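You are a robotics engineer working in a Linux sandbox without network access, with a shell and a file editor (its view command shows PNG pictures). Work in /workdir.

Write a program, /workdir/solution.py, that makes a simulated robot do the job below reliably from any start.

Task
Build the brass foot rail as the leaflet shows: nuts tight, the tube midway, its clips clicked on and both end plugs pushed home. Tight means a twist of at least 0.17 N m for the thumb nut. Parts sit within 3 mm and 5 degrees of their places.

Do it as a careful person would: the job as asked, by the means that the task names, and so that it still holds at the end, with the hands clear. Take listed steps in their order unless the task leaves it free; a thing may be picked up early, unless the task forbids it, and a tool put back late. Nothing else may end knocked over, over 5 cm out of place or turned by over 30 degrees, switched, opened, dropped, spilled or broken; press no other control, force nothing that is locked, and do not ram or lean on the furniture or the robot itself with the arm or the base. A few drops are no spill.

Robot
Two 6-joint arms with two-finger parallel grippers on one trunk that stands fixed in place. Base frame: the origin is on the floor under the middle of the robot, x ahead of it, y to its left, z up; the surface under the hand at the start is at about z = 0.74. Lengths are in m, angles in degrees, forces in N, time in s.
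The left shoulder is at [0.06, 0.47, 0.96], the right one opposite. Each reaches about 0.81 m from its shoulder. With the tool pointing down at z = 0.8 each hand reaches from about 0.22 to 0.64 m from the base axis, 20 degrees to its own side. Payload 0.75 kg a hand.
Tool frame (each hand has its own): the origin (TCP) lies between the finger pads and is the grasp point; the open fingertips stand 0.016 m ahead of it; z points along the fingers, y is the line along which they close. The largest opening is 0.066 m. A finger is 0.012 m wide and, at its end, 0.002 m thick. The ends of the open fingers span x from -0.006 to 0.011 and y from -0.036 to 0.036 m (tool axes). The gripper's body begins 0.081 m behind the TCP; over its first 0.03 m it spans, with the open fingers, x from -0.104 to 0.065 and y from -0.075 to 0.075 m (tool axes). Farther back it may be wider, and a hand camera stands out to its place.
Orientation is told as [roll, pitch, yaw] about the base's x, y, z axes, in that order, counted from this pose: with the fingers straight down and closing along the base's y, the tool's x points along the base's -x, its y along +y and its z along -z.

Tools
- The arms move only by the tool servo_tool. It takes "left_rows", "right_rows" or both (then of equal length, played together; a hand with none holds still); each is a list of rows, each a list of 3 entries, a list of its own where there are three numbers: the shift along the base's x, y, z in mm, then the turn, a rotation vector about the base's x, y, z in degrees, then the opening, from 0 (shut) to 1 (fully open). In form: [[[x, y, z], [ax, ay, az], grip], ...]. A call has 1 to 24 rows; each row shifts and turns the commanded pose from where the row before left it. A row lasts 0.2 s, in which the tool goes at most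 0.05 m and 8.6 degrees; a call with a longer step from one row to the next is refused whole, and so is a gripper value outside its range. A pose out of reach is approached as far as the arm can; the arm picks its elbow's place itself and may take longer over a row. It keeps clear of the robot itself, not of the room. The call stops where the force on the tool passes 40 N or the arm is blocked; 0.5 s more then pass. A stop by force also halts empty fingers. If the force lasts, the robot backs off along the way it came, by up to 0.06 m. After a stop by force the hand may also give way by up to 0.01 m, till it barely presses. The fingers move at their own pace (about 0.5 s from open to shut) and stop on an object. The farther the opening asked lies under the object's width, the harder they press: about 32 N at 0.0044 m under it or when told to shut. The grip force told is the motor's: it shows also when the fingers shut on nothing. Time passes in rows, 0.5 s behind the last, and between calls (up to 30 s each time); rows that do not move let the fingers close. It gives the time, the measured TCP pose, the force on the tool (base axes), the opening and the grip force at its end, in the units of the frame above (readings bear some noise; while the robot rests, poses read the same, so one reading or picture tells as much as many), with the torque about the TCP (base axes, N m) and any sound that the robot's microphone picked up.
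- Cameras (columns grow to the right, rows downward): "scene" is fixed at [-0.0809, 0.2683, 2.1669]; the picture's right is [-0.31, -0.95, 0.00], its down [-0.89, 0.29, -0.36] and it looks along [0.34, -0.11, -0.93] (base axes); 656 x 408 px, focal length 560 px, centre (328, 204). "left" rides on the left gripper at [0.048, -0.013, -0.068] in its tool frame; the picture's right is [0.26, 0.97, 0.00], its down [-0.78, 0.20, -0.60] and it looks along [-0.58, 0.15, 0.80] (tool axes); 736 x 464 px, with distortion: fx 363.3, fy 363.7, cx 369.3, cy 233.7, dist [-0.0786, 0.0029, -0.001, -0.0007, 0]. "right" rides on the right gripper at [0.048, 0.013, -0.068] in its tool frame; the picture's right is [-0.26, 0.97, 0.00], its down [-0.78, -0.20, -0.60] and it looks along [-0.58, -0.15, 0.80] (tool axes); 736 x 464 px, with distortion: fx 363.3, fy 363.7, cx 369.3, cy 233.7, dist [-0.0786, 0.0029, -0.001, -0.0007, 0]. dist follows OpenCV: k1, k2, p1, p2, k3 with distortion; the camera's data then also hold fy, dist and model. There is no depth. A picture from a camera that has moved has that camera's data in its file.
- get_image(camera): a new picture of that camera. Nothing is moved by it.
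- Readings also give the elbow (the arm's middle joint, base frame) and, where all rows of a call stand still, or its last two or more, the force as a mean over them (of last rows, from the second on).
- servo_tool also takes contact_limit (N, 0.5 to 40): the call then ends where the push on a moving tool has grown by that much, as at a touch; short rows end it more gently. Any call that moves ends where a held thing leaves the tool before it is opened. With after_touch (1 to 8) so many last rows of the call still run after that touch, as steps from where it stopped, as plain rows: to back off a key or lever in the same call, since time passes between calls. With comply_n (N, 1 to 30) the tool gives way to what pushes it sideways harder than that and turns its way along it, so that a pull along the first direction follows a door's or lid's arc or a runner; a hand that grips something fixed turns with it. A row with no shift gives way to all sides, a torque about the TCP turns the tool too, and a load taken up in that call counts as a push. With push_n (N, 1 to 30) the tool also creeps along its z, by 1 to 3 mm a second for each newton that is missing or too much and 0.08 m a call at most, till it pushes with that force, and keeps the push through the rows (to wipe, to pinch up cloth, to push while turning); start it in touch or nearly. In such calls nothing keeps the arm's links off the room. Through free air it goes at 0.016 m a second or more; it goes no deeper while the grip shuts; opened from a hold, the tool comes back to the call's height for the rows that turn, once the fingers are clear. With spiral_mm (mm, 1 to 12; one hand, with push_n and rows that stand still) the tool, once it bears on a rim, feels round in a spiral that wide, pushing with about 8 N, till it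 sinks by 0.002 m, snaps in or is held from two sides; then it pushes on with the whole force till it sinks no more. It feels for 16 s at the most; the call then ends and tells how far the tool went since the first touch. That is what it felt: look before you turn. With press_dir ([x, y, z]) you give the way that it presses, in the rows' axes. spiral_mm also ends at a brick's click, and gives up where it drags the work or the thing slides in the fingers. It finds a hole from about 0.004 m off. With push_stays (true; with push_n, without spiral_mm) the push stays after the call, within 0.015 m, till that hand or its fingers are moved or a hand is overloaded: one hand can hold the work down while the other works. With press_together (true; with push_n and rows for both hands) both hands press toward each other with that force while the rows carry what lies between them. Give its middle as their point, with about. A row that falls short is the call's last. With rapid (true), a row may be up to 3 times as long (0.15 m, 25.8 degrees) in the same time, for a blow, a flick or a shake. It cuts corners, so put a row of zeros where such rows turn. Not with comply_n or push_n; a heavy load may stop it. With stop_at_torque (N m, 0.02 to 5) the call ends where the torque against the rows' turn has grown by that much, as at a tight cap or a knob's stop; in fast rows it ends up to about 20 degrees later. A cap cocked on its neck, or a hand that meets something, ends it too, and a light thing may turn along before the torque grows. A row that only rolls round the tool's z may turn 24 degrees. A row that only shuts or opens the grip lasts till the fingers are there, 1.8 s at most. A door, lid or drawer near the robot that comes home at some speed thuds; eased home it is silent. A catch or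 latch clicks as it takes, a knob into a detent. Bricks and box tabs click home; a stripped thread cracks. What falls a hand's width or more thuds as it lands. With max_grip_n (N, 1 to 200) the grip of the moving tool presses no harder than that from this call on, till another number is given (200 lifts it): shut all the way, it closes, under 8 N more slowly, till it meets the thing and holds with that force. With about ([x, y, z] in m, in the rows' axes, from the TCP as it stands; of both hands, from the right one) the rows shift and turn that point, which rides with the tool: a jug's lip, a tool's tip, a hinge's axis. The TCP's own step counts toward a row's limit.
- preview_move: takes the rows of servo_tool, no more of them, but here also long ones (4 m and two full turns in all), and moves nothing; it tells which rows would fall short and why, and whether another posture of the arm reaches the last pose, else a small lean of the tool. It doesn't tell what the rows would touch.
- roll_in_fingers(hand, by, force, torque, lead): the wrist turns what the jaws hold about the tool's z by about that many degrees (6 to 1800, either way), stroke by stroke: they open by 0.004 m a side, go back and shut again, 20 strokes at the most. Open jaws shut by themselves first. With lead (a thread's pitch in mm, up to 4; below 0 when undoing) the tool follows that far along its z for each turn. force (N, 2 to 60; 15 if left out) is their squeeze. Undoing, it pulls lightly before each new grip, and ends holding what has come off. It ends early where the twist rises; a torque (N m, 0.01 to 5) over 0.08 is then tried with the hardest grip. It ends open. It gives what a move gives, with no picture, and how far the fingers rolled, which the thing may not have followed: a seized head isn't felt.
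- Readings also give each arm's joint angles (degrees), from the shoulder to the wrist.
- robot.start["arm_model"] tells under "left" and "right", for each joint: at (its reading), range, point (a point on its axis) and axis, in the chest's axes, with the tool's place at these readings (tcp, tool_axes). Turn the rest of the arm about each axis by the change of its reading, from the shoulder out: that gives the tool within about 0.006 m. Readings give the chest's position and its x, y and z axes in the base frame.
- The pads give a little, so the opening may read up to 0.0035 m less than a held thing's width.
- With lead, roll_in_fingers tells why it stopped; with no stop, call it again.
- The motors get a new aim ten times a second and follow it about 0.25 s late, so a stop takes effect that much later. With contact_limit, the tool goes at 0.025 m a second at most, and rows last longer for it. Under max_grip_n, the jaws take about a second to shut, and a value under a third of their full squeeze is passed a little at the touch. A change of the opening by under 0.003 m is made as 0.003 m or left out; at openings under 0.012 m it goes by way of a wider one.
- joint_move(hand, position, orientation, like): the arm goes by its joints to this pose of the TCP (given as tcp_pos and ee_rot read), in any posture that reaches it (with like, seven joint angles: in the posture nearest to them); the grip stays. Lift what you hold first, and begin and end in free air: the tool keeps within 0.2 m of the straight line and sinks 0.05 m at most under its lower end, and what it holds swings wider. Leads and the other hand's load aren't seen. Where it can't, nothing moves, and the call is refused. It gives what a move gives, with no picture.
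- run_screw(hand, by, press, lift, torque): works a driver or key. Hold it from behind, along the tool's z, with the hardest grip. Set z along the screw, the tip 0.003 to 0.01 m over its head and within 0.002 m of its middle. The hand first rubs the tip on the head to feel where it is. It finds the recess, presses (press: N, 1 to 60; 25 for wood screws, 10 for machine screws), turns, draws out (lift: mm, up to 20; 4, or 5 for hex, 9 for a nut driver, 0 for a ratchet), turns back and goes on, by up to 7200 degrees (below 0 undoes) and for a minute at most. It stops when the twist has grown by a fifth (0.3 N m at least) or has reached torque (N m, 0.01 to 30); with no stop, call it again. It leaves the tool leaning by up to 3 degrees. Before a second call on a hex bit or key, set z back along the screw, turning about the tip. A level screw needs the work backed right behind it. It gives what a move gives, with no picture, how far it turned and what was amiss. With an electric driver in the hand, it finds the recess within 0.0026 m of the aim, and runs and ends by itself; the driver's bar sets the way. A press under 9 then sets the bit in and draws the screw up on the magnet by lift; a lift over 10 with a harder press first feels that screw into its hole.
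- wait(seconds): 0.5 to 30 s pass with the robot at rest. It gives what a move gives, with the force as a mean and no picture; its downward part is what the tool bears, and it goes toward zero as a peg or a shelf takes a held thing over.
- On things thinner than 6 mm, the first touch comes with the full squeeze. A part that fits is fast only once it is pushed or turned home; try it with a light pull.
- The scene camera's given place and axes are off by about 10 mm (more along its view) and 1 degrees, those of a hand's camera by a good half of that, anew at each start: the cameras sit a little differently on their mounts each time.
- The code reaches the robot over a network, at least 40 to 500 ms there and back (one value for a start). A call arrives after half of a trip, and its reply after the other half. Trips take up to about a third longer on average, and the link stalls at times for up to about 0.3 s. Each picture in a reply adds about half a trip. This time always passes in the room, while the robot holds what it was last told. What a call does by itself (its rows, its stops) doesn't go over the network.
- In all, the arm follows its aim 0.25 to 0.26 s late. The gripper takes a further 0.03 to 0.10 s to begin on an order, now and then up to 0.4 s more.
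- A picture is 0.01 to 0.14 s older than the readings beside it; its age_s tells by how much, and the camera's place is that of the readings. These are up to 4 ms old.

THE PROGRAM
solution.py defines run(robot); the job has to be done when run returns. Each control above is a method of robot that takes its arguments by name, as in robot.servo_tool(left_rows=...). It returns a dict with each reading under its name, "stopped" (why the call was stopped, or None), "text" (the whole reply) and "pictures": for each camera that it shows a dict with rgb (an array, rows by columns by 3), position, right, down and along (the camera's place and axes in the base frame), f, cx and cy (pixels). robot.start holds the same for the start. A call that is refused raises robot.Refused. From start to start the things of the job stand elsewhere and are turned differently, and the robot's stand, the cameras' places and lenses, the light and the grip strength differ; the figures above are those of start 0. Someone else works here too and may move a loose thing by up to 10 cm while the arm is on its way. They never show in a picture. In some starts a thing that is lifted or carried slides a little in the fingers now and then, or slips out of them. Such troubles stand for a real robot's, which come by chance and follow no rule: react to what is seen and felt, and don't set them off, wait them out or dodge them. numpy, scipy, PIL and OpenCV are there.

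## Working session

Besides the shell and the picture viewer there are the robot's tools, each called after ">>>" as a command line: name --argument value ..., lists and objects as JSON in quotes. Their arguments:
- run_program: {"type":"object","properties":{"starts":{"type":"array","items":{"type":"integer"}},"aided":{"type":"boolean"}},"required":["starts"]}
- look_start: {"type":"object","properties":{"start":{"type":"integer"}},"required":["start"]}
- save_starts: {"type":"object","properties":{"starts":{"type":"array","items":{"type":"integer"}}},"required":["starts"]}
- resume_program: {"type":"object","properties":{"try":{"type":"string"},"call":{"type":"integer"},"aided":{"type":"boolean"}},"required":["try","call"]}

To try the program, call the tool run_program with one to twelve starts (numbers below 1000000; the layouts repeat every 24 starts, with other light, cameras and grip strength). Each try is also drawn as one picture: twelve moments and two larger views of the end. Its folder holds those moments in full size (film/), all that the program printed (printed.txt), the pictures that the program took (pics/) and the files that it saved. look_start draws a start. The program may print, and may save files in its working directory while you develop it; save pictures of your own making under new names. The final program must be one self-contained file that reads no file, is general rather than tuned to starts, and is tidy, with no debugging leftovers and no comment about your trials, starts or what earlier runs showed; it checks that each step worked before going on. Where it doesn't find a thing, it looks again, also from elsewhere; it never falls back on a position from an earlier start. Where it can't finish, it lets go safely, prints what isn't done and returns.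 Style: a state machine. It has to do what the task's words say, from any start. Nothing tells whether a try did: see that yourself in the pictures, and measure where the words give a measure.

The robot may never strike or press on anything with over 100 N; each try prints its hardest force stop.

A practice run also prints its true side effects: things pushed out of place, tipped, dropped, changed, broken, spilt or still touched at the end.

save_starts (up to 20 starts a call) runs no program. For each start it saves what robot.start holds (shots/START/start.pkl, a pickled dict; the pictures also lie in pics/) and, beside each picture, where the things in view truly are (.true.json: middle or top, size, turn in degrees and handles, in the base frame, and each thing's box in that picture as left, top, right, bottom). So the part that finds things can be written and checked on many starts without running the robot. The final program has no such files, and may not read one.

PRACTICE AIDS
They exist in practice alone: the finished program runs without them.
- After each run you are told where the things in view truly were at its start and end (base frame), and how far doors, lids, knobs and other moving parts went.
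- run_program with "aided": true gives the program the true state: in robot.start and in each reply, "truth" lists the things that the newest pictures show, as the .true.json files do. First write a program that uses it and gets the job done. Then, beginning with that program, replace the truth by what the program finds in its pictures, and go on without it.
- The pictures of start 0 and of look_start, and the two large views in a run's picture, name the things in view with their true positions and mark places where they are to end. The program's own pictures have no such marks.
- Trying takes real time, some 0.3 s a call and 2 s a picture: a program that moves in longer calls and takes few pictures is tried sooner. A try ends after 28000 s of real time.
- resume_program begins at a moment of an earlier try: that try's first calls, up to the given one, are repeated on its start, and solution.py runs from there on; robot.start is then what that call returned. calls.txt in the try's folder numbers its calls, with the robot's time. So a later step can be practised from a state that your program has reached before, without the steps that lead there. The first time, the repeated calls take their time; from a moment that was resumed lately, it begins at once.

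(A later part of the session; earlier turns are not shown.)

```bash
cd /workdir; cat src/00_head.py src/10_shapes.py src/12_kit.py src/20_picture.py
```

```text
"""Builds the brass foot rail: blocks, brackets, nuts, tube, clips, plugs.

All lengths are in metres and all angles in radians unless a name says otherwise.
Poses are 4 x 4 matrices. Every part's frame has its origin in the middle of its
underside as it first stands on the table.
"""
import itertools

import cv2
import numpy as np
from scipy.spatial.transform import Rotation

MM = 1e-3
DEG = np.pi / 180
TABLE_Z = 0.74
HANDS = ("left", "right")
EX, EY, EZ = np.eye(3)
TOOL_DOWN = np.diag([-1.0, 1.0, -1.0])


# ---------------------------------------------------------------- poses

def norm(v):
    return float(np.linalg.norm(v))


def unit(v):
    return v / np.maximum(np.linalg.norm(v, axis=-1, keepdims=True), 1e-12)


def turn(vector):
    return cv2.Rodrigues(np.asarray(vector, float))[0]


def turn_of(R):
    return Rotation.from_matrix(R).as_rotvec()


def pose(p=(0, 0, 0), R=None):
    T = np.eye(4)
    T[:3, 3] = p
    if R is not None:
        T[:3, :3] = R
    return T


def flat_pose(x, y, z, yaw):
    return pose((x, y, z), turn(EZ * yaw))


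def inv(T):
    return pose(-T[:3, :3].T @ T[:3, 3], T[:3, :3].T)


def carry(T, points):
    return np.asarray(points, float) @ T[:3, :3].T + T[:3, 3]


def shifted(T, shift):
    return pose(T[:3, 3] + shift, T[:3, :3])


def gap(A, B):
    """The shift and the turn, in the outer frame, that take pose A to pose B."""
    return np.r_[B[:3, 3] - A[:3, 3], turn_of(B[:3, :3] @ A[:3, :3].T)]


def moved(T, step):
    return pose(T[:3, 3] + step[:3], turn(step[3:]) @ T[:3, :3])


def yaw_of(T):
    return float(np.arctan2(T[1, 0], T[0, 0]))


def angle_between(a, b):
    return float(np.arccos(np.clip(unit(a) @ unit(b), -1, 1)))


# ---------------------------------------------------------------- shapes

TABLE, WALNUT, OAK, BRASS, STEEL, BLACK, ANY = range(7)


def loft(sections, caps=True):
    """The outward faces of a solid swept through equally long closed outlines."""
    s = np.asarray(sections, float)
    n = s.shape[1]
    faces = [np.array([a[j], a[(j + 1) % n], b[(j + 1) % n], b[j]])
             for a, b in zip(s, s[1:]) for j in range(n)]
    if caps:
        faces += [s[0][::-1], s[-1]]
    volume = sum(np.linalg.det(f[[0, i, i + 1]]) for f in faces for i in range(1, len(f) - 1))
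    return faces if volume > 0 else [f[::-1] for f in faces]


def box(x, y, z, bevel=0):
    levels = [(z[0], 0), (z[1] - bevel, 0), (z[1], bevel)] if bevel else [(z[0], 0), (z[1], 0)]
    return loft([[(x[0] + b, y[0] + b, c), (x[1] - b, y[0] + b, c), (x[1] - b, y[1] - b, c), (x[0] + b, y[1] - b, c)]
                 for c, b in levels])


def lathe(profile, at=(0, 0, 0), axis="z", span=(0, 360), sides=32):
    """A closed (radius, height) profile swept round an axis."""
    r, h = np.asarray(profile, float).T
    order = [0, 1, 2] if axis == "z" else [2, 0, 1]
    sections = [np.c_[r * np.cos(a), r * np.sin(a), h][:, order] + at
                for a in np.linspace(span[0] * DEG, span[1] * DEG, sides + 1)]
    return loft(sections, caps=span[1] - span[0] < 360)


def ring(inner, outer, low, high, **where):
    return lathe([(inner, low), (outer, low), (outer, high), (inner, high)], **where)


def hole(radius, x, z):
    return ring(0, radius, z - 0.02, z + 0.02, at=(x, 0, 0), sides=20), ANY


def thin_out(points, cell):
    return points[np.unique(points // cell, axis=0, return_index=True)[1]]


def solid_round(corners):
    """Middle and half size of the box round some corners, and its axis if a cylinder holds them too."""
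    middle, half = (corners.max(0) + corners.min(0)) / 2, np.ptp(corners, axis=0) / 2
    for axis in (2, 0):
        if np.hypot(*np.delete(corners - middle, axis, 1).T).max() < 1.02 * np.delete(half, axis).min():
            return middle, half, axis
    return middle, half, None


class Shape:
    """A mesh, given in millimetres, with sample points along all its edges."""

    def __init__(self, pieces, step=1.0, exact_above=-np.inf):
        triangles, stuff, samples = [], [], []
        for faces, material in pieces:
            edges = {}
            for face in faces:
                area = np.cross(face, np.roll(face, -1, 0)).sum(0)
                if norm(area) < 1e-6:
                    continue
                for i in range(1, len(face) - 1):
                    if norm(np.cross(face[i] - face[0], face[i + 1] - face[0])) > 1e-6:
                        triangles.append(face[[0, i, i + 1]])
                        stuff.append(material)
                for a, b in zip(face, np.roll(face, -1, 0)):
                    key = tuple(sorted([tuple(a.round(4)), tuple(b.round(4))]))
                    edges.setdefault(key, []).append(unit(area))
            for (a, b), normals in edges.items():
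                a, b = np.array(a), np.array(b)
                if len(normals) != 2 or norm(b - a) < 0.3 or normals[0] @ normals[1] > 0.9999:
                    continue
                count = max(1, round(norm(b - a) / step))
                samples += [np.r_[(a + (b - a) * (i + 0.5) / count) * MM, unit(b - a),
                                  normals[0], normals[1], material] for i in range(count)]
        self.triangles = np.array(triangles) * MM
        self.stuff = np.array(stuff)
        samples = np.array(samples)
        self.points, self.tangents, self.side_a, self.side_b = np.split(samples[:, :12], 4, 1)
        self.point_stuff = samples[:, 12].astype(int)
        self.sharp = (self.side_a * self.side_b).sum(1) < 0.75
        self.exact = self.points[:, 2] > exact_above * MM
        self.corners = np.unique(self.triangles.reshape(-1, 3).round(6), axis=0)
        self.low, self.high = self.corners.min(0), self.corners.max(0)
        self.middle = (self.low + self.high) / 2
        self.radius = norm(self.high - self.low) / 2
        self.solids = [solid_round(np.vstack(faces) * MM) for faces, material in pieces if material != ANY]
        self.hull = thin_out(np.r_[self.corners, self.points], 5 * MM)

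    def distance(self, points):
        """How far points in the shape's frame are from the boxes and cylinders round its pieces."""
        least = np.full(len(points), np.inf)
        for middle, half, axis in self.solids:
            out = np.abs(points - middle) - half
            if axis is not None:
                across = [i for i in range(3) if i != axis]
                out = np.c_[out[:, axis], np.hypot(*(points - middle)[:, across].T) - half[across[0]]]
            least = np.minimum(least, np.sqrt((np.maximum(out, 0) ** 2).sum(1)) + np.minimum(out.max(1), 0))
        return least

    def cast(self, origin, rays):
        """Distance to the first face along each unit ray, and that face's material."""
        depth, stuff = np.full(len(rays), np.inf), np.full(len(rays), ANY)
        to_middle = self.middle - origin
        near = np.flatnonzero(to_middle @ to_middle - (rays @ to_middle) ** 2 < self.radius ** 2)
        a, b, c = np.moveaxis(self.triangles - origin, 1, 0)
        normal = np.cross(b - a, c - a)
        front = np.flatnonzero((normal * a).sum(1) < 0)
        if len(near) and len(front):
            a, b, c, normal = a[front], b[front], c[front], normal[front]
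            d = rays[near]
            i, j = np.nonzero((d @ np.cross(a, b).T <= 0) & (d @ np.cross(b, c).T <= 0)
                              & (d @ np.cross(c, a).T <= 0))
            t = (normal[j] * a[j]).sum(1) / (normal[j] * d[i]).sum(1)
            order = np.argsort(-t)
            depth[near[i[order]]] = t[order]
            stuff[near[i[order]]] = self.stuff[front[j[order]]]
        return depth, stuff


def make_shape(kind, D):
    both = (-1, 1)
    if kind == "board":
        studs = [s * D['pair'] + t * D['pitch'] for s in both for t in both]
        top = D['bt'] + D['sh']
        board = [(box((-D['bl'], D['bl']), (-D['bw'], D['bw']), (D['b0'], D['bt']), D['bb']), WALNUT)]
        board += [(lathe([(0, D['bt']), (D['sr'], D['bt']), (D['sr'], top - D['sc2']), (D['sr'] - D['sc'], top), (0, top)],
                         at=(x, 0, 0), sides=16), STEEL) for x in studs]
        board += [(box((-D['cw'], D['cw']), (s * D['bw'], s * D['cl']), (0, D['ct'])), STEEL) for s in both]
        return Shape(board, 1.51)
    if kind == "block":
        block = [(box((-D['kl'], D['kl']), (-D['kw'], D['kw']), (0, D['kt']), D['kb']), OAK)]
        return Shape(block + [hole(D['kh'], s * D['kp'], D['kt']) for s in both], 1.01)
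    if kind == "bracket":
        bracket = [(box((-64, 64), (-D['pw'], D['pw']), (0, D['pt'])), BRASS),
               (lathe([(0, D['pt']), (D['fr'], D['pt']), (D['nr'], D['fh']), (D['nr'], D['ah'] - D['ro'] + 2), (0, D['ah'] - D['ro'] + 2)], sides=24), BRASS),
               (ring(D['ri'], D['ro'], -D['aw'], D['aw'], at=(0, 0, D['ah']), axis="x", span=(180, 360), sides=16), BRASS)]
        bracket += [(box((s * D['gi'], s * D['aw']), (t * (D['ro'] - 1), t * D['go']), (D['gl'], D['gt'])), BRASS) for s in both for t in both]
        return Shape(bracket + [hole(D['ph'], s * D['pp'], D['pt']) for s in both], 1.01)
    if kind == "clip":
        clip = [(ring(D['cri'], D['cro'], -D['caw'], D['caw'], at=(0, 0, D['cz']), axis="x", span=(0, 180), sides=16), BRASS)]
        clip += [(box((-D['tw'], D['tw']), (s * D['ti'], s * D['to']), (0, D['th'])), BRASS) for s in both]
        return Shape(clip, 1.01)
    if kind == "plug":
        dome = [(D['hr'] * np.cos(a), D['dz'] + (D['ht'] - D['dz']) * np.sin(a)) for a in np.linspace(0, np.pi / 2, 7)]
        return Shape([(lathe([(0, 0), (D['gr'] - D['gc'], 0), (D['gr'], D['gc2']), (D['gr'], D['gz']), (D['hr'], D['gz'])] + dome), BRASS)], 1.01)
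    if kind == "nut":
        return Shape([(ring(0, D['ur'], 0, D['ut'], sides=24), STEEL), hole(D['uh'], 0, D['ut'])], 1.01)
    if kind == "tube":
        return Shape([(ring(D['tri'], 19, -220, 220, at=(0, 0, 19), axis="x", sides=48), BRASS)], 3.01)
    s = 1 if kind == "finger+" else -1
    cuts = [(D['fz'], D['fa0'], D['fb0'], D['fb0'], D['ft0'], D['fy0'], D['fy0']), (-18.8, D['fa1'], D['fb1'], D['fc1'], D['ft1'], D['fy1'], D['fy2']),
            (-45, -25, 30, 30, 22, 4, 4), (-62, -25, 32, 32, 24, 4, 4)]
    return Shape([(loft([[(a, s * y, z), (b, s * y2, z), (c, s * t, z), (a, s * t, z)] for z, a, b, c, t, y, y2 in cuts]), BLACK)], 1.01, exact_above=-17)


DIMS = dict(b0=0, bb=0, kb=0, pair=135, pitch=50, bt=19.9, sh=39.8, bl=229.8, bw=54.8, sr=2.85, sc=0.7, sc2=1.3, cw=12, cl=77, ct=1.5,
            kl=70, kw=24.9, kt=18.1, kh=3.7, kp=50, pw=19.9, pt=4.7, fr=16, nr=10.6, fh=8.5, ah=52, ro=24.4, ri=19.4, aw=11.8, gi=8.2, go=27.7, gl=41.5, gt=51.9, ph=3.6, pp=50,
            cri=19.7, cro=24.6, caw=11.8, cz=9.7, tw=7.3, ti=23.4, to=28, th=17.4,
            hr=19, dz=35.2, ht=45, gr=15.6, gc=1.45, gc2=3, gz=26.7, ur=10.8, ut=12, uh=3.2, tri=16.5,
            fz=15.2, fa0=-1.05, fb0=8.95, ft0=1.16, fa1=-12.4, fb1=15.4, fc1=16.0, ft1=15.7, fy0=-0.27, fy1=2.7, fy2=3.4)

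SHAPES = {kind: make_shape(kind, DIMS) for kind in ("board", "block", "bracket", "clip", "plug", "nut", "tube", "finger+", "finger-")}

# ---------------------------------------------------------------- pictures

def step_up(x, low, high):
    return np.clip((x - low) / (high - low), 0, 1)


class Picture:
    """One camera picture, its lens and, per pixel, how well each material fits."""

    def __init__(self, data, camera):
        self.camera = camera
        self.rgb = data["rgb"].astype(np.float32)
        self.height, self.width = self.rgb.shape[:2]
        self.focal = np.array([data["f"], data.get("fy", data["f"])], float)
        self.centre = np.array([data["cx"], data["cy"]], float) - PIXEL_SHIFT
        self.dist = np.asarray(data.get("dist", np.zeros(5)), float)
        self.material, self.edges = None, {}

    def project(self, points):
        """Pixels of points in the camera's frame; far outside for points out of view."""
        z = np.maximum(points[:, 2], 1e-4)
        x, y = points[:, 0] / z, points[:, 1] / z
        k1, k2, p1, p2, k3 = self.dist
        r2 = np.minimum(x * x + y * y, 2.5)
        gain = 1 + r2 * (k1 + r2 * (k2 + r2 * k3))
        return np.c_[x * gain + 2 * p1 * x * y + p2 * (r2 + 2 * x * x),
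                     y * gain + 2 * p2 * x * y + p1 * (r2 + 2 * y * y)] * self.focal + self.centre

    def rays(self, pixels):
        flat = (np.asarray(pixels, float).reshape(-1, 1, 2) - self.centre) / self.focal
        flat = cv2.undistortPoints(flat, np.eye(3), self.dist)[:, 0]
        return unit(np.c_[flat, np.ones(len(flat))])

    def inside(self, pixels, margin=0):
        return ((pixels >= margin) & (pixels <= np.array([self.width, self.height]) - 1 - margin)).all(-1)

    def sort_colours(self, on_table):
        """Tells the materials by their hue against that of the table, seen at these pixels."""
        smooth = cv2.GaussianBlur(self.rgb, (0, 0), 0.9)
        level = np.log(smooth + 6)
        light, red, yellow = level.mean(2), level[..., 0] - level[..., 1], level[..., 1] - level[..., 2]
        u, v = on_table.astype(int).T
        seen = np.c_[light[v, u], red[v, u], yellow[v, u]]
        wood = (seen[:, 0] > 4.0) & (seen[:, 2] > 0.09) & (seen[:, 2] < 0.45)
        usual = np.array([4.7, 0.15, 0.24])
        if wood.sum() > 20:
            usual = np.median(seen[wood], 0)
            usual = np.median(seen[wood & (np.abs(seen[:, 2] - usual[2]) <= 0.07)].tolist() + [usual], 0)
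        light, red, yellow = light - usual[0], red - usual[1], yellow - usual[2]
        glare = step_up(smooth[..., 0], 225, 245) * step_up(-red, 0.0, 0.05)
        shadow = step_up(-light, 0.7, 1.2)
        table = np.maximum(step_up(-np.hypot(red, yellow), -0.13, -0.07), 0.7 * shadow)
        walnut = np.maximum(step_up(-yellow, 0.06, 0.13) * step_up(-light, -0.1, 0.2) * step_up(red, -0.1, -0.04),
                            0.7 * shadow)
        oak = step_up(yellow + red, 0.08, 0.16) * step_up(-yellow, -0.5, -0.35) * step_up(red, 0.0, 0.05) * (1 - 0.7 * shadow)
        brass = np.maximum(step_up(yellow, 0.07, 0.16) * (1 - 0.3 * shadow), glare)
        steel = step_up(-red, 0.03, 0.07) * step_up(-yellow, 0.09, 0.16) * step_up(light, -1.1, -0.7)
        black = step_up(-light, 0.2, 0.6) * step_up(-yellow, 0.03, 0.12)
        self.tint = (yellow - red).astype(np.float16)
        self.material = np.stack([(255 * m).astype(np.uint8)
                                  for m in (table, walnut, oak, brass, steel, black, np.ones_like(light))])

    def share(self, layer, pixels, maps=None):
        """How well each pixel fits the material given for it, or its value in a layer of other maps."""
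        u = np.clip(pixels[..., 0] + 0.5, 0, self.width - 1).astype(int)
        v = np.clip(pixels[..., 1] + 0.5, 0, self.height - 1).astype(int)
        return (self.material if maps is None else maps)[layer, v, u] * np.float32(1 / 255)

    def edge_maps(self, pace):
        """For eight directions across an edge, how clear an edge lies within half a pace of each pixel."""
        size = 2 * int(pace / 2) + 1
        if not self.edges:
            smooth = cv2.GaussianBlur(self.rgb, (0, 0), 0.8)
            slopes = [cv2.Sobel(smooth, -1, *axis, scale=0.25) for axis in ((1, 0), (0, 1))]
            mix = np.float32([[1 / 3, 1, 0.58], [1 / 3, -1, 0.58], [1 / 3, 0, -1.15]])
            u, v = (slope @ mix for slope in slopes)
            uu, uv, vv = ((a * b) @ np.ones(3, np.float32) for a, b in ((u, u), (u, v), (v, v)))
            strength = np.sqrt(np.hypot(uu - vv, 2 * uv))
            clear = np.tanh(np.maximum(strength - 2.5, 0) / (6 + 0.08 * (smooth @ mix[:, 0])))
            clear *= step_up(strength / (cv2.dilate(strength, np.ones((5, 5), np.uint8)) + 1e-3), 0.4, 0.8)
            direction = np.arctan2(2 * uv, uu - vv)
            self.edges[1] = np.array([(255 * clear * step_up(np.cos(direction - np.float32(k * np.pi / 4)), 0.3, 0.85)).astype(np.uint8)
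                                      for k in range(8)])
        if size not in self.edges:
            self.edges[size] = np.array([cv2.dilate(m, np.ones((size, size), np.uint8)) for m in self.edges[1]])
        return self.edges[size]

    def edges_across(self, outline, reach):
        """The best few colour edges along each outline normal: offsets and their merits."""
        offsets = np.arange(-reach - 1.5, reach + 1.6, 0.5)
        normal = outline.normal[:, None]
        line = outline.pixels[:, None] + offsets[None, :, None] * normal
        along = normal[..., ::-1] * [1, -1]
        colour = sum(cv2.remap(self.rgb, (line + k * along).astype(np.float32), None, cv2.INTER_LINEAR,
                               borderMode=cv2.BORDER_REPLICATE) for k in (-1.5, -0.5, 0.5, 1.5)) / 4
        change = colour[:, 4:] - colour[:, :-4]
        grey = change.mean(2)
        strength = np.sqrt(grey ** 2 + 2 * ((change - grey[..., None]) ** 2).sum(2))
        before, middle, after = strength[:, :-2], strength[:, 1:-1], strength[:, 2:]
        line, level = line[:, 3:-3], colour[:, 3:-3].mean(2)
        merit = np.tanh(np.maximum(middle - 2.5, 0) / (6 + 0.08 * level))
        merit *= (middle >= before) & (middle > after) & self.inside(line, 2)
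        merit *= 0.25 + 0.75 * self.share(outline.inner[:, None], line - 2.2 * normal)
        merit *= 0.25 + 0.75 * self.share(outline.outer[:, None], line + 2.2 * normal)
        exact = offsets[3:-3] + 0.25 * (after - before) / np.maximum(2 * middle - before - after, 1e-6)
        best = np.argsort(-merit, 1)[:, :6]
        return np.take_along_axis(exact, best, 1), np.take_along_axis(merit, best, 1)


PIXEL_SHIFT = 0.5
```

```bash
cd /workdir; cat src/30_model.py src/35_find.py src/40_kin.py src/45_arm.py
```

```text
# ---------------------------------------------------------------- the estimate of where everything is

class Frame:
    """A pose, relative to its parent, whose error is a part of the model's state."""

    def __init__(self, model, size=6, shape=None):
        self.model, self.shape = model, shape
        self.index = model.grow(size)
        self.basis = np.eye(6, size)
        self.parent, self.base = None, np.eye(4)

    def put(self, base, spread, parent=None):
        """Starts the estimate anew; spread is in mm and degrees, in the parent's axes."""
        self.base, self.parent = base, parent
        self.model.x[self.index] = 0
        self.model.P[self.index] = 0
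        self.model.P[:, self.index] = 0
        self.loosen(spread)

    def loosen(self, spread):
        i = self.index[:6]
        self.model.P[i, i] += (np.asarray(spread, float) * np.repeat([MM, DEG], 3)) ** 2

    @property
    def local(self):
        return moved(self.base, self.basis @ self.model.x[self.index])

    @property
    def T(self):
        return self.local if self.parent is None else self.parent.T @ self.local

    @property
    def p(self):
        return self.T[:3, 3]

    def slopes(self, points, directions):
        """How far points riding on this frame go along the directions, per unit of state."""
        J = np.zeros((len(points), len(self.model.x)))
        frame = self
        while frame is not None:
            R = np.eye(3) if frame.parent is None else frame.parent.T[:3, :3]
            J[:, frame.index] += np.c_[directions @ R, np.cross(points - frame.p, directions) @ R] @ frame.basis
            frame = frame.parent
        return J


class Outline:
    """The edge points of one body that a picture should show."""

    def __init__(self, picture, body, others, spacing):
        shape, T = body.shape, body.T
        self.picture, self.body = picture, body
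        to_camera = inv(picture.camera.T) @ T
        eye = inv(to_camera)[:3, 3]
        view = unit(eye - shape.points)
        a, b = (shape.side_a * view).sum(1), (shape.side_b * view).sum(1)
        rim = (a > 0) != (b > 0)
        k = np.flatnonzero((rim | (shape.sharp & (np.minimum(a, b) > 0.08))) & shape.exact)
        local = carry(to_camera, shape.points[k])
        pixels = picture.project(local)
        keep = picture.inside(pixels, 4) & (local[:, 2] > 0.02)
        k, local, pixels = k[keep], local[keep], pixels[keep]
        outward = unit(shape.side_a[k] + shape.side_b[k])
        ahead = picture.project(local + shape.tangents[k] @ to_camera[:3, :3].T * 1e-4) - pixels
        normal = unit(ahead[:, ::-1] * [1, -1])
        aside = picture.project(local + outward @ to_camera[:3, :3].T * 1e-4) - pixels
        normal *= np.where((normal * aside).sum(1) < 0, -1, 1)[:, None]
        cell = np.c_[pixels // spacing, np.arctan2(normal[:, 1], normal[:, 0]) // 0.8, rim[k]]
        first = np.unique(cell, axis=0, return_index=True)[1]
        first = first[np.linalg.norm(ahead[first], axis=1) * local[first, 2] > 0.25e-4 * picture.focal[0]]
        k, self.pixels, self.normal = k[first], pixels[first], normal[first]
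        self.k, self.points, self.rim = k, shape.points[k], rim[k]
        self.inner, self.outer = shape.point_stuff[k], np.full(len(k), ANY)
        self.count_in_frame = len(k)
        if len(k):
            self.drop_hidden(carry(T, self.points + outward[first] * 2e-4), others)
        self.weight = np.where(self.rim, 1.0, 0.5)

    def drop_hidden(self, probes, others):
        picture = self.picture
        camera = picture.camera.T
        eye = camera[:3, 3]
        far = np.linalg.norm(probes - eye, axis=1)
        rays = np.r_[unit(probes - eye), picture.rays(self.pixels + 3 * self.normal) @ camera[:3, :3].T,
                     picture.rays(self.pixels - 2 * self.normal) @ camera[:3, :3].T]
        depth, stuff, who = (part.reshape(3, -1) for part in cast(others, eye, rays))
        foreign = who[1:] != id(self.body)
        keep = (depth[0] > far - 1e-4) & ~(foreign & (depth[1:] < far - 0.02)).any(0)
        self.outer = np.where(self.rim | (depth[1] < far + 0.01), stuff[1], ANY)
        self.inner = np.where(depth[2] < far + 0.01, stuff[2], ANY)
        for name in ("k", "points", "pixels", "normal", "rim", "inner", "outer"):
            setattr(self, name, getattr(self, name)[keep])

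    def suits(self, k, shifts, pace):
        """How well the edges at points k and the colours on both their sides agree, for each set of pixel shifts."""
        picture, normal = self.picture, self.normal[k]
        pixels = self.pixels[k].astype(np.float32) + shifts
        off = (max(2.2, 0.7 * pace) * normal).astype(np.float32)
        direction = np.round(np.arctan2(normal[:, 1], normal[:, 0]) * 8 / np.pi).astype(int) % 8
        fit = 2 * picture.share(direction, pixels, picture.edge_maps(pace))
        for own, other, at in ((self.inner[k], self.outer[k], pixels - off), (self.outer[k], self.inner[k], pixels + off)):
            fit = fit + picture.share(own, at) * (own != ANY) - 0.5 * picture.share(other, at) * (other != ANY) * (other != own)
        return (fit * picture.inside(pixels)).mean(1)

    def now(self):
        """The pixels at the present estimate."""
        return self.picture.project(carry(inv(self.picture.camera.T) @ self.body.T, self.points))

    def slopes(self, normal):
        camera = self.picture.camera
        T = camera.T
        points = carry(self.body.T, self.points)
        local = carry(inv(T), points)
        pixels = self.picture.project(local)
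        gradient = np.stack([((self.picture.project(local + e * 1e-5) - pixels) * normal).sum(1)
                             for e in np.eye(3)], 1) @ T[:3, :3].T * 1e5
        return self.body.slopes(points, gradient) - camera.slopes(points, gradient)


def cast(bodies, eye, rays):
    """Distance to and material of what each ray meets first: a body or the table's plane."""
    depth = np.where(rays[:, 2] < -1e-3, (TABLE_Z - 3e-4 - eye[2]) / np.minimum(rays[:, 2], -1e-3), 9.0)
    stuff = np.where(on_table(eye + rays * depth[:, None]), TABLE, ANY)
    who = np.full(len(rays), -1)
    for body in bodies:
        T = body.T
        d, s = body.shape.cast(carry(inv(T), eye), rays @ T[:3, :3])
        stuff = np.where(d < depth, s, stuff)
        who = np.where(d < depth, id(body), who)
        depth = np.minimum(d, depth)
    return depth, stuff, who


def on_table(points):
    return (points[..., 0] > 0.2) & (points[..., 0] < 0.82) & (np.abs(points[..., 1]) < 0.63)


class Model:
    """A Kalman filter over the poses of hands, cameras and parts, updated by picture edges."""

    def __init__(self):
        self.x, self.P = np.zeros(0), np.zeros((0, 0))

    def grow(self, size):
        self.x, self.P = np.pad(self.x, (0, size)), np.pad(self.P, (0, size))
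        return np.arange(len(self.x) - size, len(self.x))

    def solve(self, start, J, residual, weight):
        """One Gauss-Newton step from the present state, with the prior at start."""
        A = (J * weight[:, None]).T @ J
        b = J.T @ (weight * (residual + J @ (self.x - start)))
        self.x = start + np.linalg.solve(np.eye(len(b)) + self.P @ A, self.P @ b)
        return A

    def slide(self, outline, start):
        """Moves the estimate to where a shifted, turned and scaled outline suits the colours best."""
        k = np.flatnonzero(outline.rim | (outline.inner != outline.outer))
        if len(k) < 12:
            return None
        J = [outline.slopes(np.tile(e, (len(outline.points), 1))) for e in np.eye(2)]
        middle = outline.pixels.mean(0)
        arm = outline.pixels - middle
        size = np.sqrt((arm ** 2).sum(1).mean())
        modes = [(1 + 0 * arm[:, 0], 0 * arm[:, 0]), (0 * arm[:, 0], 1 + 0 * arm[:, 0]),
                 (-arm[:, 1] / size, arm[:, 0] / size), (arm[:, 0] / size, arm[:, 1] / size)]
        rows = np.array([(a @ J[0] + b @ J[1]) / len(arm) for a, b in modes])
        sigma = np.sqrt(np.einsum("ij,jk,ik->i", rows, self.P, rows))
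        if sigma.max() < 2:
            return None
        k = k[np.linspace(0, len(k) - 1, min(len(k), 90)).astype(int)]
        field = np.array(modes, np.float32).transpose(0, 2, 1)
        best, reach = np.zeros((1, 4)), np.minimum(3 * sigma, [90, 90, 0.3 * size, 0.2 * size])
        pace = float(np.clip(reach[:2].max() / 10, 1.5, max(size / 5, 1.5)))
        while True:
            counts = np.minimum(reach / pace + 0.3, [22, 22, 2, 1] if reach[:2].max() > 3 * pace else 2).astype(int)
            steps = pace * np.array(list(itertools.product(*[range(-n, n + 1) for n in counts])))
            grid = (best[:, None] + steps).reshape(-1, 4)
            score = np.concatenate([outline.suits(k, np.tensordot(part, field[:, k], 1), pace)
                                    for part in np.array_split(grid.astype(np.float32), 1 + len(grid) // 2000)])
            score -= 0.015 * ((grid / np.maximum(sigma, 1)) ** 2).sum(1)
            if pace <= 1.5:
                return outline, outline.pixels + np.tensordot(grid[score.argmax()], field, 1)
            best = []
            while len(best) < 3 and score.max() > -9:
                best.append(grid[score.argmax()])
                score[np.abs(grid - best[-1])[:, :2].max(1) < 1.5 * pace] = -9
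            best, reach, pace = np.array(best), np.minimum(3 * sigma, pace), max(pace / 2.5, 1.5)

    def follow(self, start, aims):
        for _ in range(3):
            J, residual, weight = [], [], []
            for outline, aim in aims:
                for axis, e in enumerate(np.eye(2)):
                    J.append(outline.slopes(np.tile(e, (len(aim), 1))))
                    residual.append((aim - outline.now())[:, axis])
                    weight.append(np.full(len(aim), 1.0 / len(aim)))
            self.solve(start, np.vstack(J), np.concatenate(residual), np.concatenate(weight))

    def fit(self, views, bodies, search=True):
        """Updates the state by the edges of (picture, body) pairs; gives each pair's share of edges found."""
        start = self.x.copy()
        aims = []
        for picture, body in views if search else ():
            aim = self.slide(Outline(picture, body, bodies, 5), start)
            if aim:
                aims.append(aim)
                self.follow(start, aims)
        A, found = 0, []
        for reach, sigmas in ((12, (5, 4, 3, 2.5)), (6, (2.5, 2, 1.5, 1.2)), (3.5, (1.0, 0.8, 0.7, 0.7))):
            outlines = [Outline(picture, body, bodies, 4) for picture, body in views]
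            used = [o for o in outlines if len(o.points) >= 6]
            if not used:
                return [0.0] * len(views)
            for o in used:
                o.offsets, o.merits = o.picture.edges_across(o, reach)
                o.J = o.slopes(o.normal)
            for sigma in sigmas:
                residual, weight = [], []
                for o in used:
                    miss = o.offsets - ((o.now() - o.pixels) * o.normal).sum(1)[:, None]
                    like = o.merits ** 2 * np.exp(-0.5 * (miss / sigma) ** 2)
                    total = like.sum(1)
                    residual.append((like * miss).sum(1) / (total + 1e-9))
                    trust = total / (total + 0.15) * o.weight
                    weight.append(trust / max(sigma, 1.0) ** 2 * min(1.0, 100 / o.weight.sum()))
                    o.found, o.trust, o.miss = float(trust.sum() / o.weight.sum()), trust, residual[-1]
                A = self.solve(start, np.vstack([o.J for o in used]), np.concatenate(residual), np.concatenate(weight))
            found = [o.found if o in used else 0.0 for o in outlines]
        P = np.linalg.solve(np.eye(len(self.x)) + self.P @ A, self.P)
        self.P = (P + P.T) / 2
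        self.outlines = used
        return found


# ---------------------------------------------------------------- finding parts

def silhouette(picture, shape, T, scale=1.0, corner=None, size=None):
    """The mask of a shape at pose T, scaled, and the picture's pixel at the mask's corner."""
    local = carry(inv(picture.camera.T) @ T, shape.triangles.reshape(-1, 3))
    pixels = picture.project(local).clip(-2000, 3000)
    if corner is None:
        corner = pixels.min(0) - 5 / scale
        size = np.ceil((pixels.max(0) - corner) * scale + 6).astype(int)
    mask = np.zeros(size[::-1], np.uint8)
    corners = np.round((pixels - corner) * scale * 16).astype(np.int32).reshape(-1, 3, 2)
    for triangle in corners[(local[:, 2].reshape(-1, 3) > 0.004).all(1)]:
        cv2.fillConvexPoly(mask, triangle, 1, cv2.LINE_8, 4)
    return mask, corner


def cover(picture, shape, T, grow=0):
    mask = silhouette(picture, shape, T, 1.0, np.zeros(2), (picture.width, picture.height))[0]
    return cv2.dilate(mask, np.ones((2 * grow + 1, 2 * grow + 1), np.uint8)) > 0


def on_plane(picture, pixels, z):
    T = picture.camera.T
    rays = picture.rays(pixels) @ T[:3, :3].T
    return T[:3, 3] + rays * ((z - T[2, 3]) / np.minimum(rays[:, 2], -1e-3))[:, None]


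def match_shape(picture, shape, rest, yaws, pixel, reach, evidence, seen):
    """The pose near a pixel at which the shape, lying as at rest, covers the evidence best."""
    middle = carry(rest, shape.middle)
    spot = on_plane(picture, [pixel], middle[2])[0]
    distance = norm(spot - picture.camera.p)
    span = 2 * shape.radius * picture.focal[0] / distance
    if not 4 < span < 1200:
        return 0.0, rest
    scale = min(1.0, max(48, 24 * shape.radius / np.sort(shape.high - shape.low)[1]) / span)
    half = int((0.8 * span + reach) * scale) + 12
    corner = np.asarray(pixel) - half / scale
    warp = np.array([[scale, 0, -corner[0] * scale], [0, scale, -corner[1] * scale]])
    blur = max(1, int(1 / scale))
    evidence, seen = (cv2.warpAffine(cv2.blur(m, (blur, blur)), warp, (2 * half, 2 * half))
                      for m in (evidence * seen, seen))
    best = 0.0, rest
    for yaw in yaws:
        T = flat_pose(spot[0], spot[1], 0, yaw) @ shifted(rest, (-middle[0], -middle[1], 0))
        inner, origin = silhouette(picture, shape, T, scale)
        if max(inner.shape) >= 2 * half:
            continue
        border = (cv2.dilate(inner, np.ones((7, 7), np.uint8)) - inner).astype(np.float32)
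        inner = cv2.blur(inner.astype(np.float32), (3, 3)) * inner
        inner = np.clip(2 * inner - 1, 0, 1)
        hit, known, spill = (cv2.matchTemplate(a, b, cv2.TM_CCORR)
                             for a, b in ((evidence, inner), (seen, inner), (evidence, border)))
        score = hit / (0.75 * known + 0.25 * inner.sum() + spill * (0.6 * inner.sum() / border.sum() + 0.3))
        _, top, _, at = cv2.minMaxLoc(score)
        if top > best[0]:
            place = on_plane(picture, [pixel + corner + np.array(at) / scale - origin], middle[2])[0]
            best = top, shifted(T, place - spot)
    return best


def blobs(mask, least):
    """Middle pixel, half extent, area and label of each patch of a mask, and the label picture."""
    count, labels, stats, middles = cv2.connectedComponentsWithStats(mask.astype(np.uint8))
    return [(middles[i], stats[i, 2:4].max() / 2, stats[i, 4], i)
            for i in range(1, count) if stats[i, 4] >= least], labels


# ---------------------------------------------------------------- the arms' geometry

class Linkage:
    """Waist, shoulder, elbow, forearm roll, wrist pitch, tool roll; all zero points the arm up."""

    LOW = np.array([-170, -85, 20, -150, -100, -168]) * DEG
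    HIGH = np.array([170, 79.5, 155, 150, 123, 168]) * DEG

    def __init__(self, description, chest):
        points = np.array(description["point"]) + chest
        self.shoulder = points[1]
        self.upper, self.fore = norm(points[3] - points[1]), norm(points[5] - points[3])
        self.hand = norm(np.array(description["tcp"]) + chest - points[5])

    def chain(self, q):
        """The tool's pose, and each joint's axis and a point on it."""
        R, p, axes, points = np.eye(3), self.shoulder, [], []
        for angle, axis, length in zip(q, (EZ, EY, EY, EZ, EY, EZ), (0, self.upper, self.fore, 0, self.hand, 0)):
            axes.append(R @ axis)
            points.append(p)
            R = R @ turn(axis * angle)
            p = p + R[:, 2] * length
        return pose(p, R), np.array(axes), np.array(points)

    def forward(self, q):
        return self.chain(q)[0]

    def jacobian(self, q):
        T, axes, points = self.chain(q)
        return np.c_[np.cross(axes, T[:3, 3] - points), axes].T

    def stretch(self, T):
        """How far the wrist is from the shoulder."""
        return norm(T[:3, 3] - T[:3, 2] * self.hand - self.shoulder)

    def inverse(self, T):
        wrist = T[:3, 3] - T[:3, 2] * self.hand - self.shoulder
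        a, b = self.upper, self.fore
        elbow = np.arccos(np.clip((wrist @ wrist - a * a - b * b) / (2 * a * b), -1, 1))
        shoulder = np.arctan2(np.hypot(*wrist[:2]), wrist[2]) - np.arctan2(b * np.sin(elbow), a + b * np.cos(elbow))
        waist = np.arctan2(wrist[1], wrist[0])
        R = (turn(EZ * waist) @ turn(EY * (shoulder + elbow))).T @ T[:3, :3]
        return np.array([waist, shoulder, elbow, np.arctan2(R[1, 2], R[0, 2]),
                         np.arccos(np.clip(R[2, 2], -1, 1)), np.arctan2(R[2, 1], -R[2, 0])])

    def weight_moments(self, q):
        """For each joint, the lever by which the hand's weight turns it."""
        T, axes, points = self.chain(q)
        lever = T[:3, 3] - 0.11 * T[:3, 2] - points
        return axes[:, 1] * lever[:, 0] - axes[:, 0] * lever[:, 1]


class Arm(Frame):
    """One arm: its readings, its command, and the estimate of where its tool truly is.

    The state holds a small free error of the tool's pose, the six joints' zero errors,
    the shift and lean of the arm's foot, and the flex of shoulder and elbow.
    """

    FREE = np.repeat([0.4 * MM, 0.08 * DEG], 3)
    SPREAD = np.r_[FREE, np.array([1.2, 0.7, 0.7, 3, 3, 4]) * DEG, np.array([7, 5, 3]) * MM, np.full(4, 0.45 * DEG)]
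    FRICTION = np.array([0.22, 0.8, 0.42, 0.17, 0.15, 0.3]) * DEG
    STIFFNESS = np.array([43.0, 265, 227, 10.4, 37, 10.4])
    OPENING = 0.066

    def __init__(self, model, name, start):
        super().__init__(model, len(self.SPREAD))
        model.P[self.index, self.index] = self.SPREAD ** 2
        self.name, self.side = name, 1 if name == "left" else -1
        self.linkage = Linkage(start["arm_model"][name], np.array([0, 0, start["chest position"][2]]))
        read = self.pose_in(start)
        self.q = self.command = self.linkage.inverse(read)
        self.trim, self.grip, self.adrift, self.held = np.zeros(6), 1.0, True, None
        self.mount = inv(read) @ camera_pose(start["pictures"][name])
        self.camera = Frame(model)
        self.camera.put(self.mount, [3.5, 3.5, 3.5, 0.4, 0.4, 0.4], self)
        self.fingers = [Frame(model, 0, SHAPES[kind]) for kind in ("finger+", "finger-")]
        self.take(start)

    def pose_in(self, reply):
        R = Rotation.from_euler("xyz", reply[self.name + "_ee_rot"], degrees=True).as_matrix()
        return pose(reply[self.name + "_tcp_pos"], R @ TOOL_DOWN)

    def take(self, reply):
        self.width = reply[self.name + "_gripper_width"]
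        self.force = np.array(reply[self.name + "_wrist_force"])
        self.torque = np.array(reply[self.name + "_wrist_torque"])
        for finger, side in zip(self.fingers, (1, -1)):
            finger.parent, finger.base = self, pose(EY * side * self.width / 2)
        self.stands_at(self.pose_in(reply))

    def stands_at(self, read):
        """Takes a new reading; the farther the arm went, the less its free error is known."""
        q = self.linkage.inverse(read)
        keep = 0.9 * np.exp(-norm((q - self.q) * [1, 1, 1, 1, 1, 0.4]) / 0.5)
        model, i = self.model, self.index[:6]
        model.x[i] *= keep
        model.P[i] *= keep
        model.P[:, i] *= keep
        model.P[i, i] += (1 - keep ** 2) * self.FREE ** 2
        self.q, self.known = q, (None, None)
        J = self.linkage.jacobian(q + model.x[self.index[6:12]])
        lean = [np.r_[np.cross(e, read[:3, 3] - self.linkage.shoulder), e] for e in (EX, EY)]
        self.basis = np.c_[np.eye(6), J, np.eye(6, 3), np.transpose(lean), J[:, 1:3] * self.flex(q)]

    def flex(self, q):
        return (self.linkage.weight_moments(q)[1:3] - [0.47, 0.28]) / 0.4

    def true_at(self, q):
        x = self.model.x[self.index]
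        T = self.linkage.forward(q + x[6:12] + np.r_[0, self.flex(q) * x[17:], 0, 0, 0])
        foot = pose(self.linkage.shoulder + x[12:15], turn(np.r_[x[15:17], 0])) @ pose(-self.linkage.shoulder)
        return moved(foot @ T, x[:6])

    @property
    def local(self):
        state = self.model.x[self.index].tobytes()
        if state != self.known[0]:
            self.known = state, self.true_at(self.q)
        return self.known[1]

    def joints_for(self, T):
        """The joint readings at which the tool truly has pose T."""
        x = self.model.x[self.index]
        foot = pose(self.linkage.shoulder + x[12:15], turn(np.r_[x[15:17], 0])) @ pose(-self.linkage.shoulder)
        q = self.linkage.inverse(inv(foot) @ moved(T, -x[:6]))
        return q - x[6:12] - np.r_[0, self.flex(q) * x[17:], 0, 0, 0]

    def command_for(self, q, way=0, push=None):
        """The command that brings the soft joints to q, arriving the given way, and pushes with a force."""
        moments = self.linkage.weight_moments(q)
        sag = (moments * [0, 2.0, 0, 7, 7, 0] + [0, 0, 0.8, 0, -0.15, 0]) * DEG
        command = q - sag - self.trim + self.FRICTION * way
        if push is not None:
            command = command + self.linkage.jacobian(q)[:3].T @ push / self.STIFFNESS
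        return command

    def way_to(self, q, since=None):
        return np.clip((q - (self.q if since is None else since)) / (0.08 * DEG), -1, 1)


def camera_pose(data):
    return pose(data["position"], Rotation.from_matrix(np.c_[data["right"], data["down"], data["along"]]).as_matrix())


def between(A, B, share):
    return moved(A, gap(A, B) * share)
```

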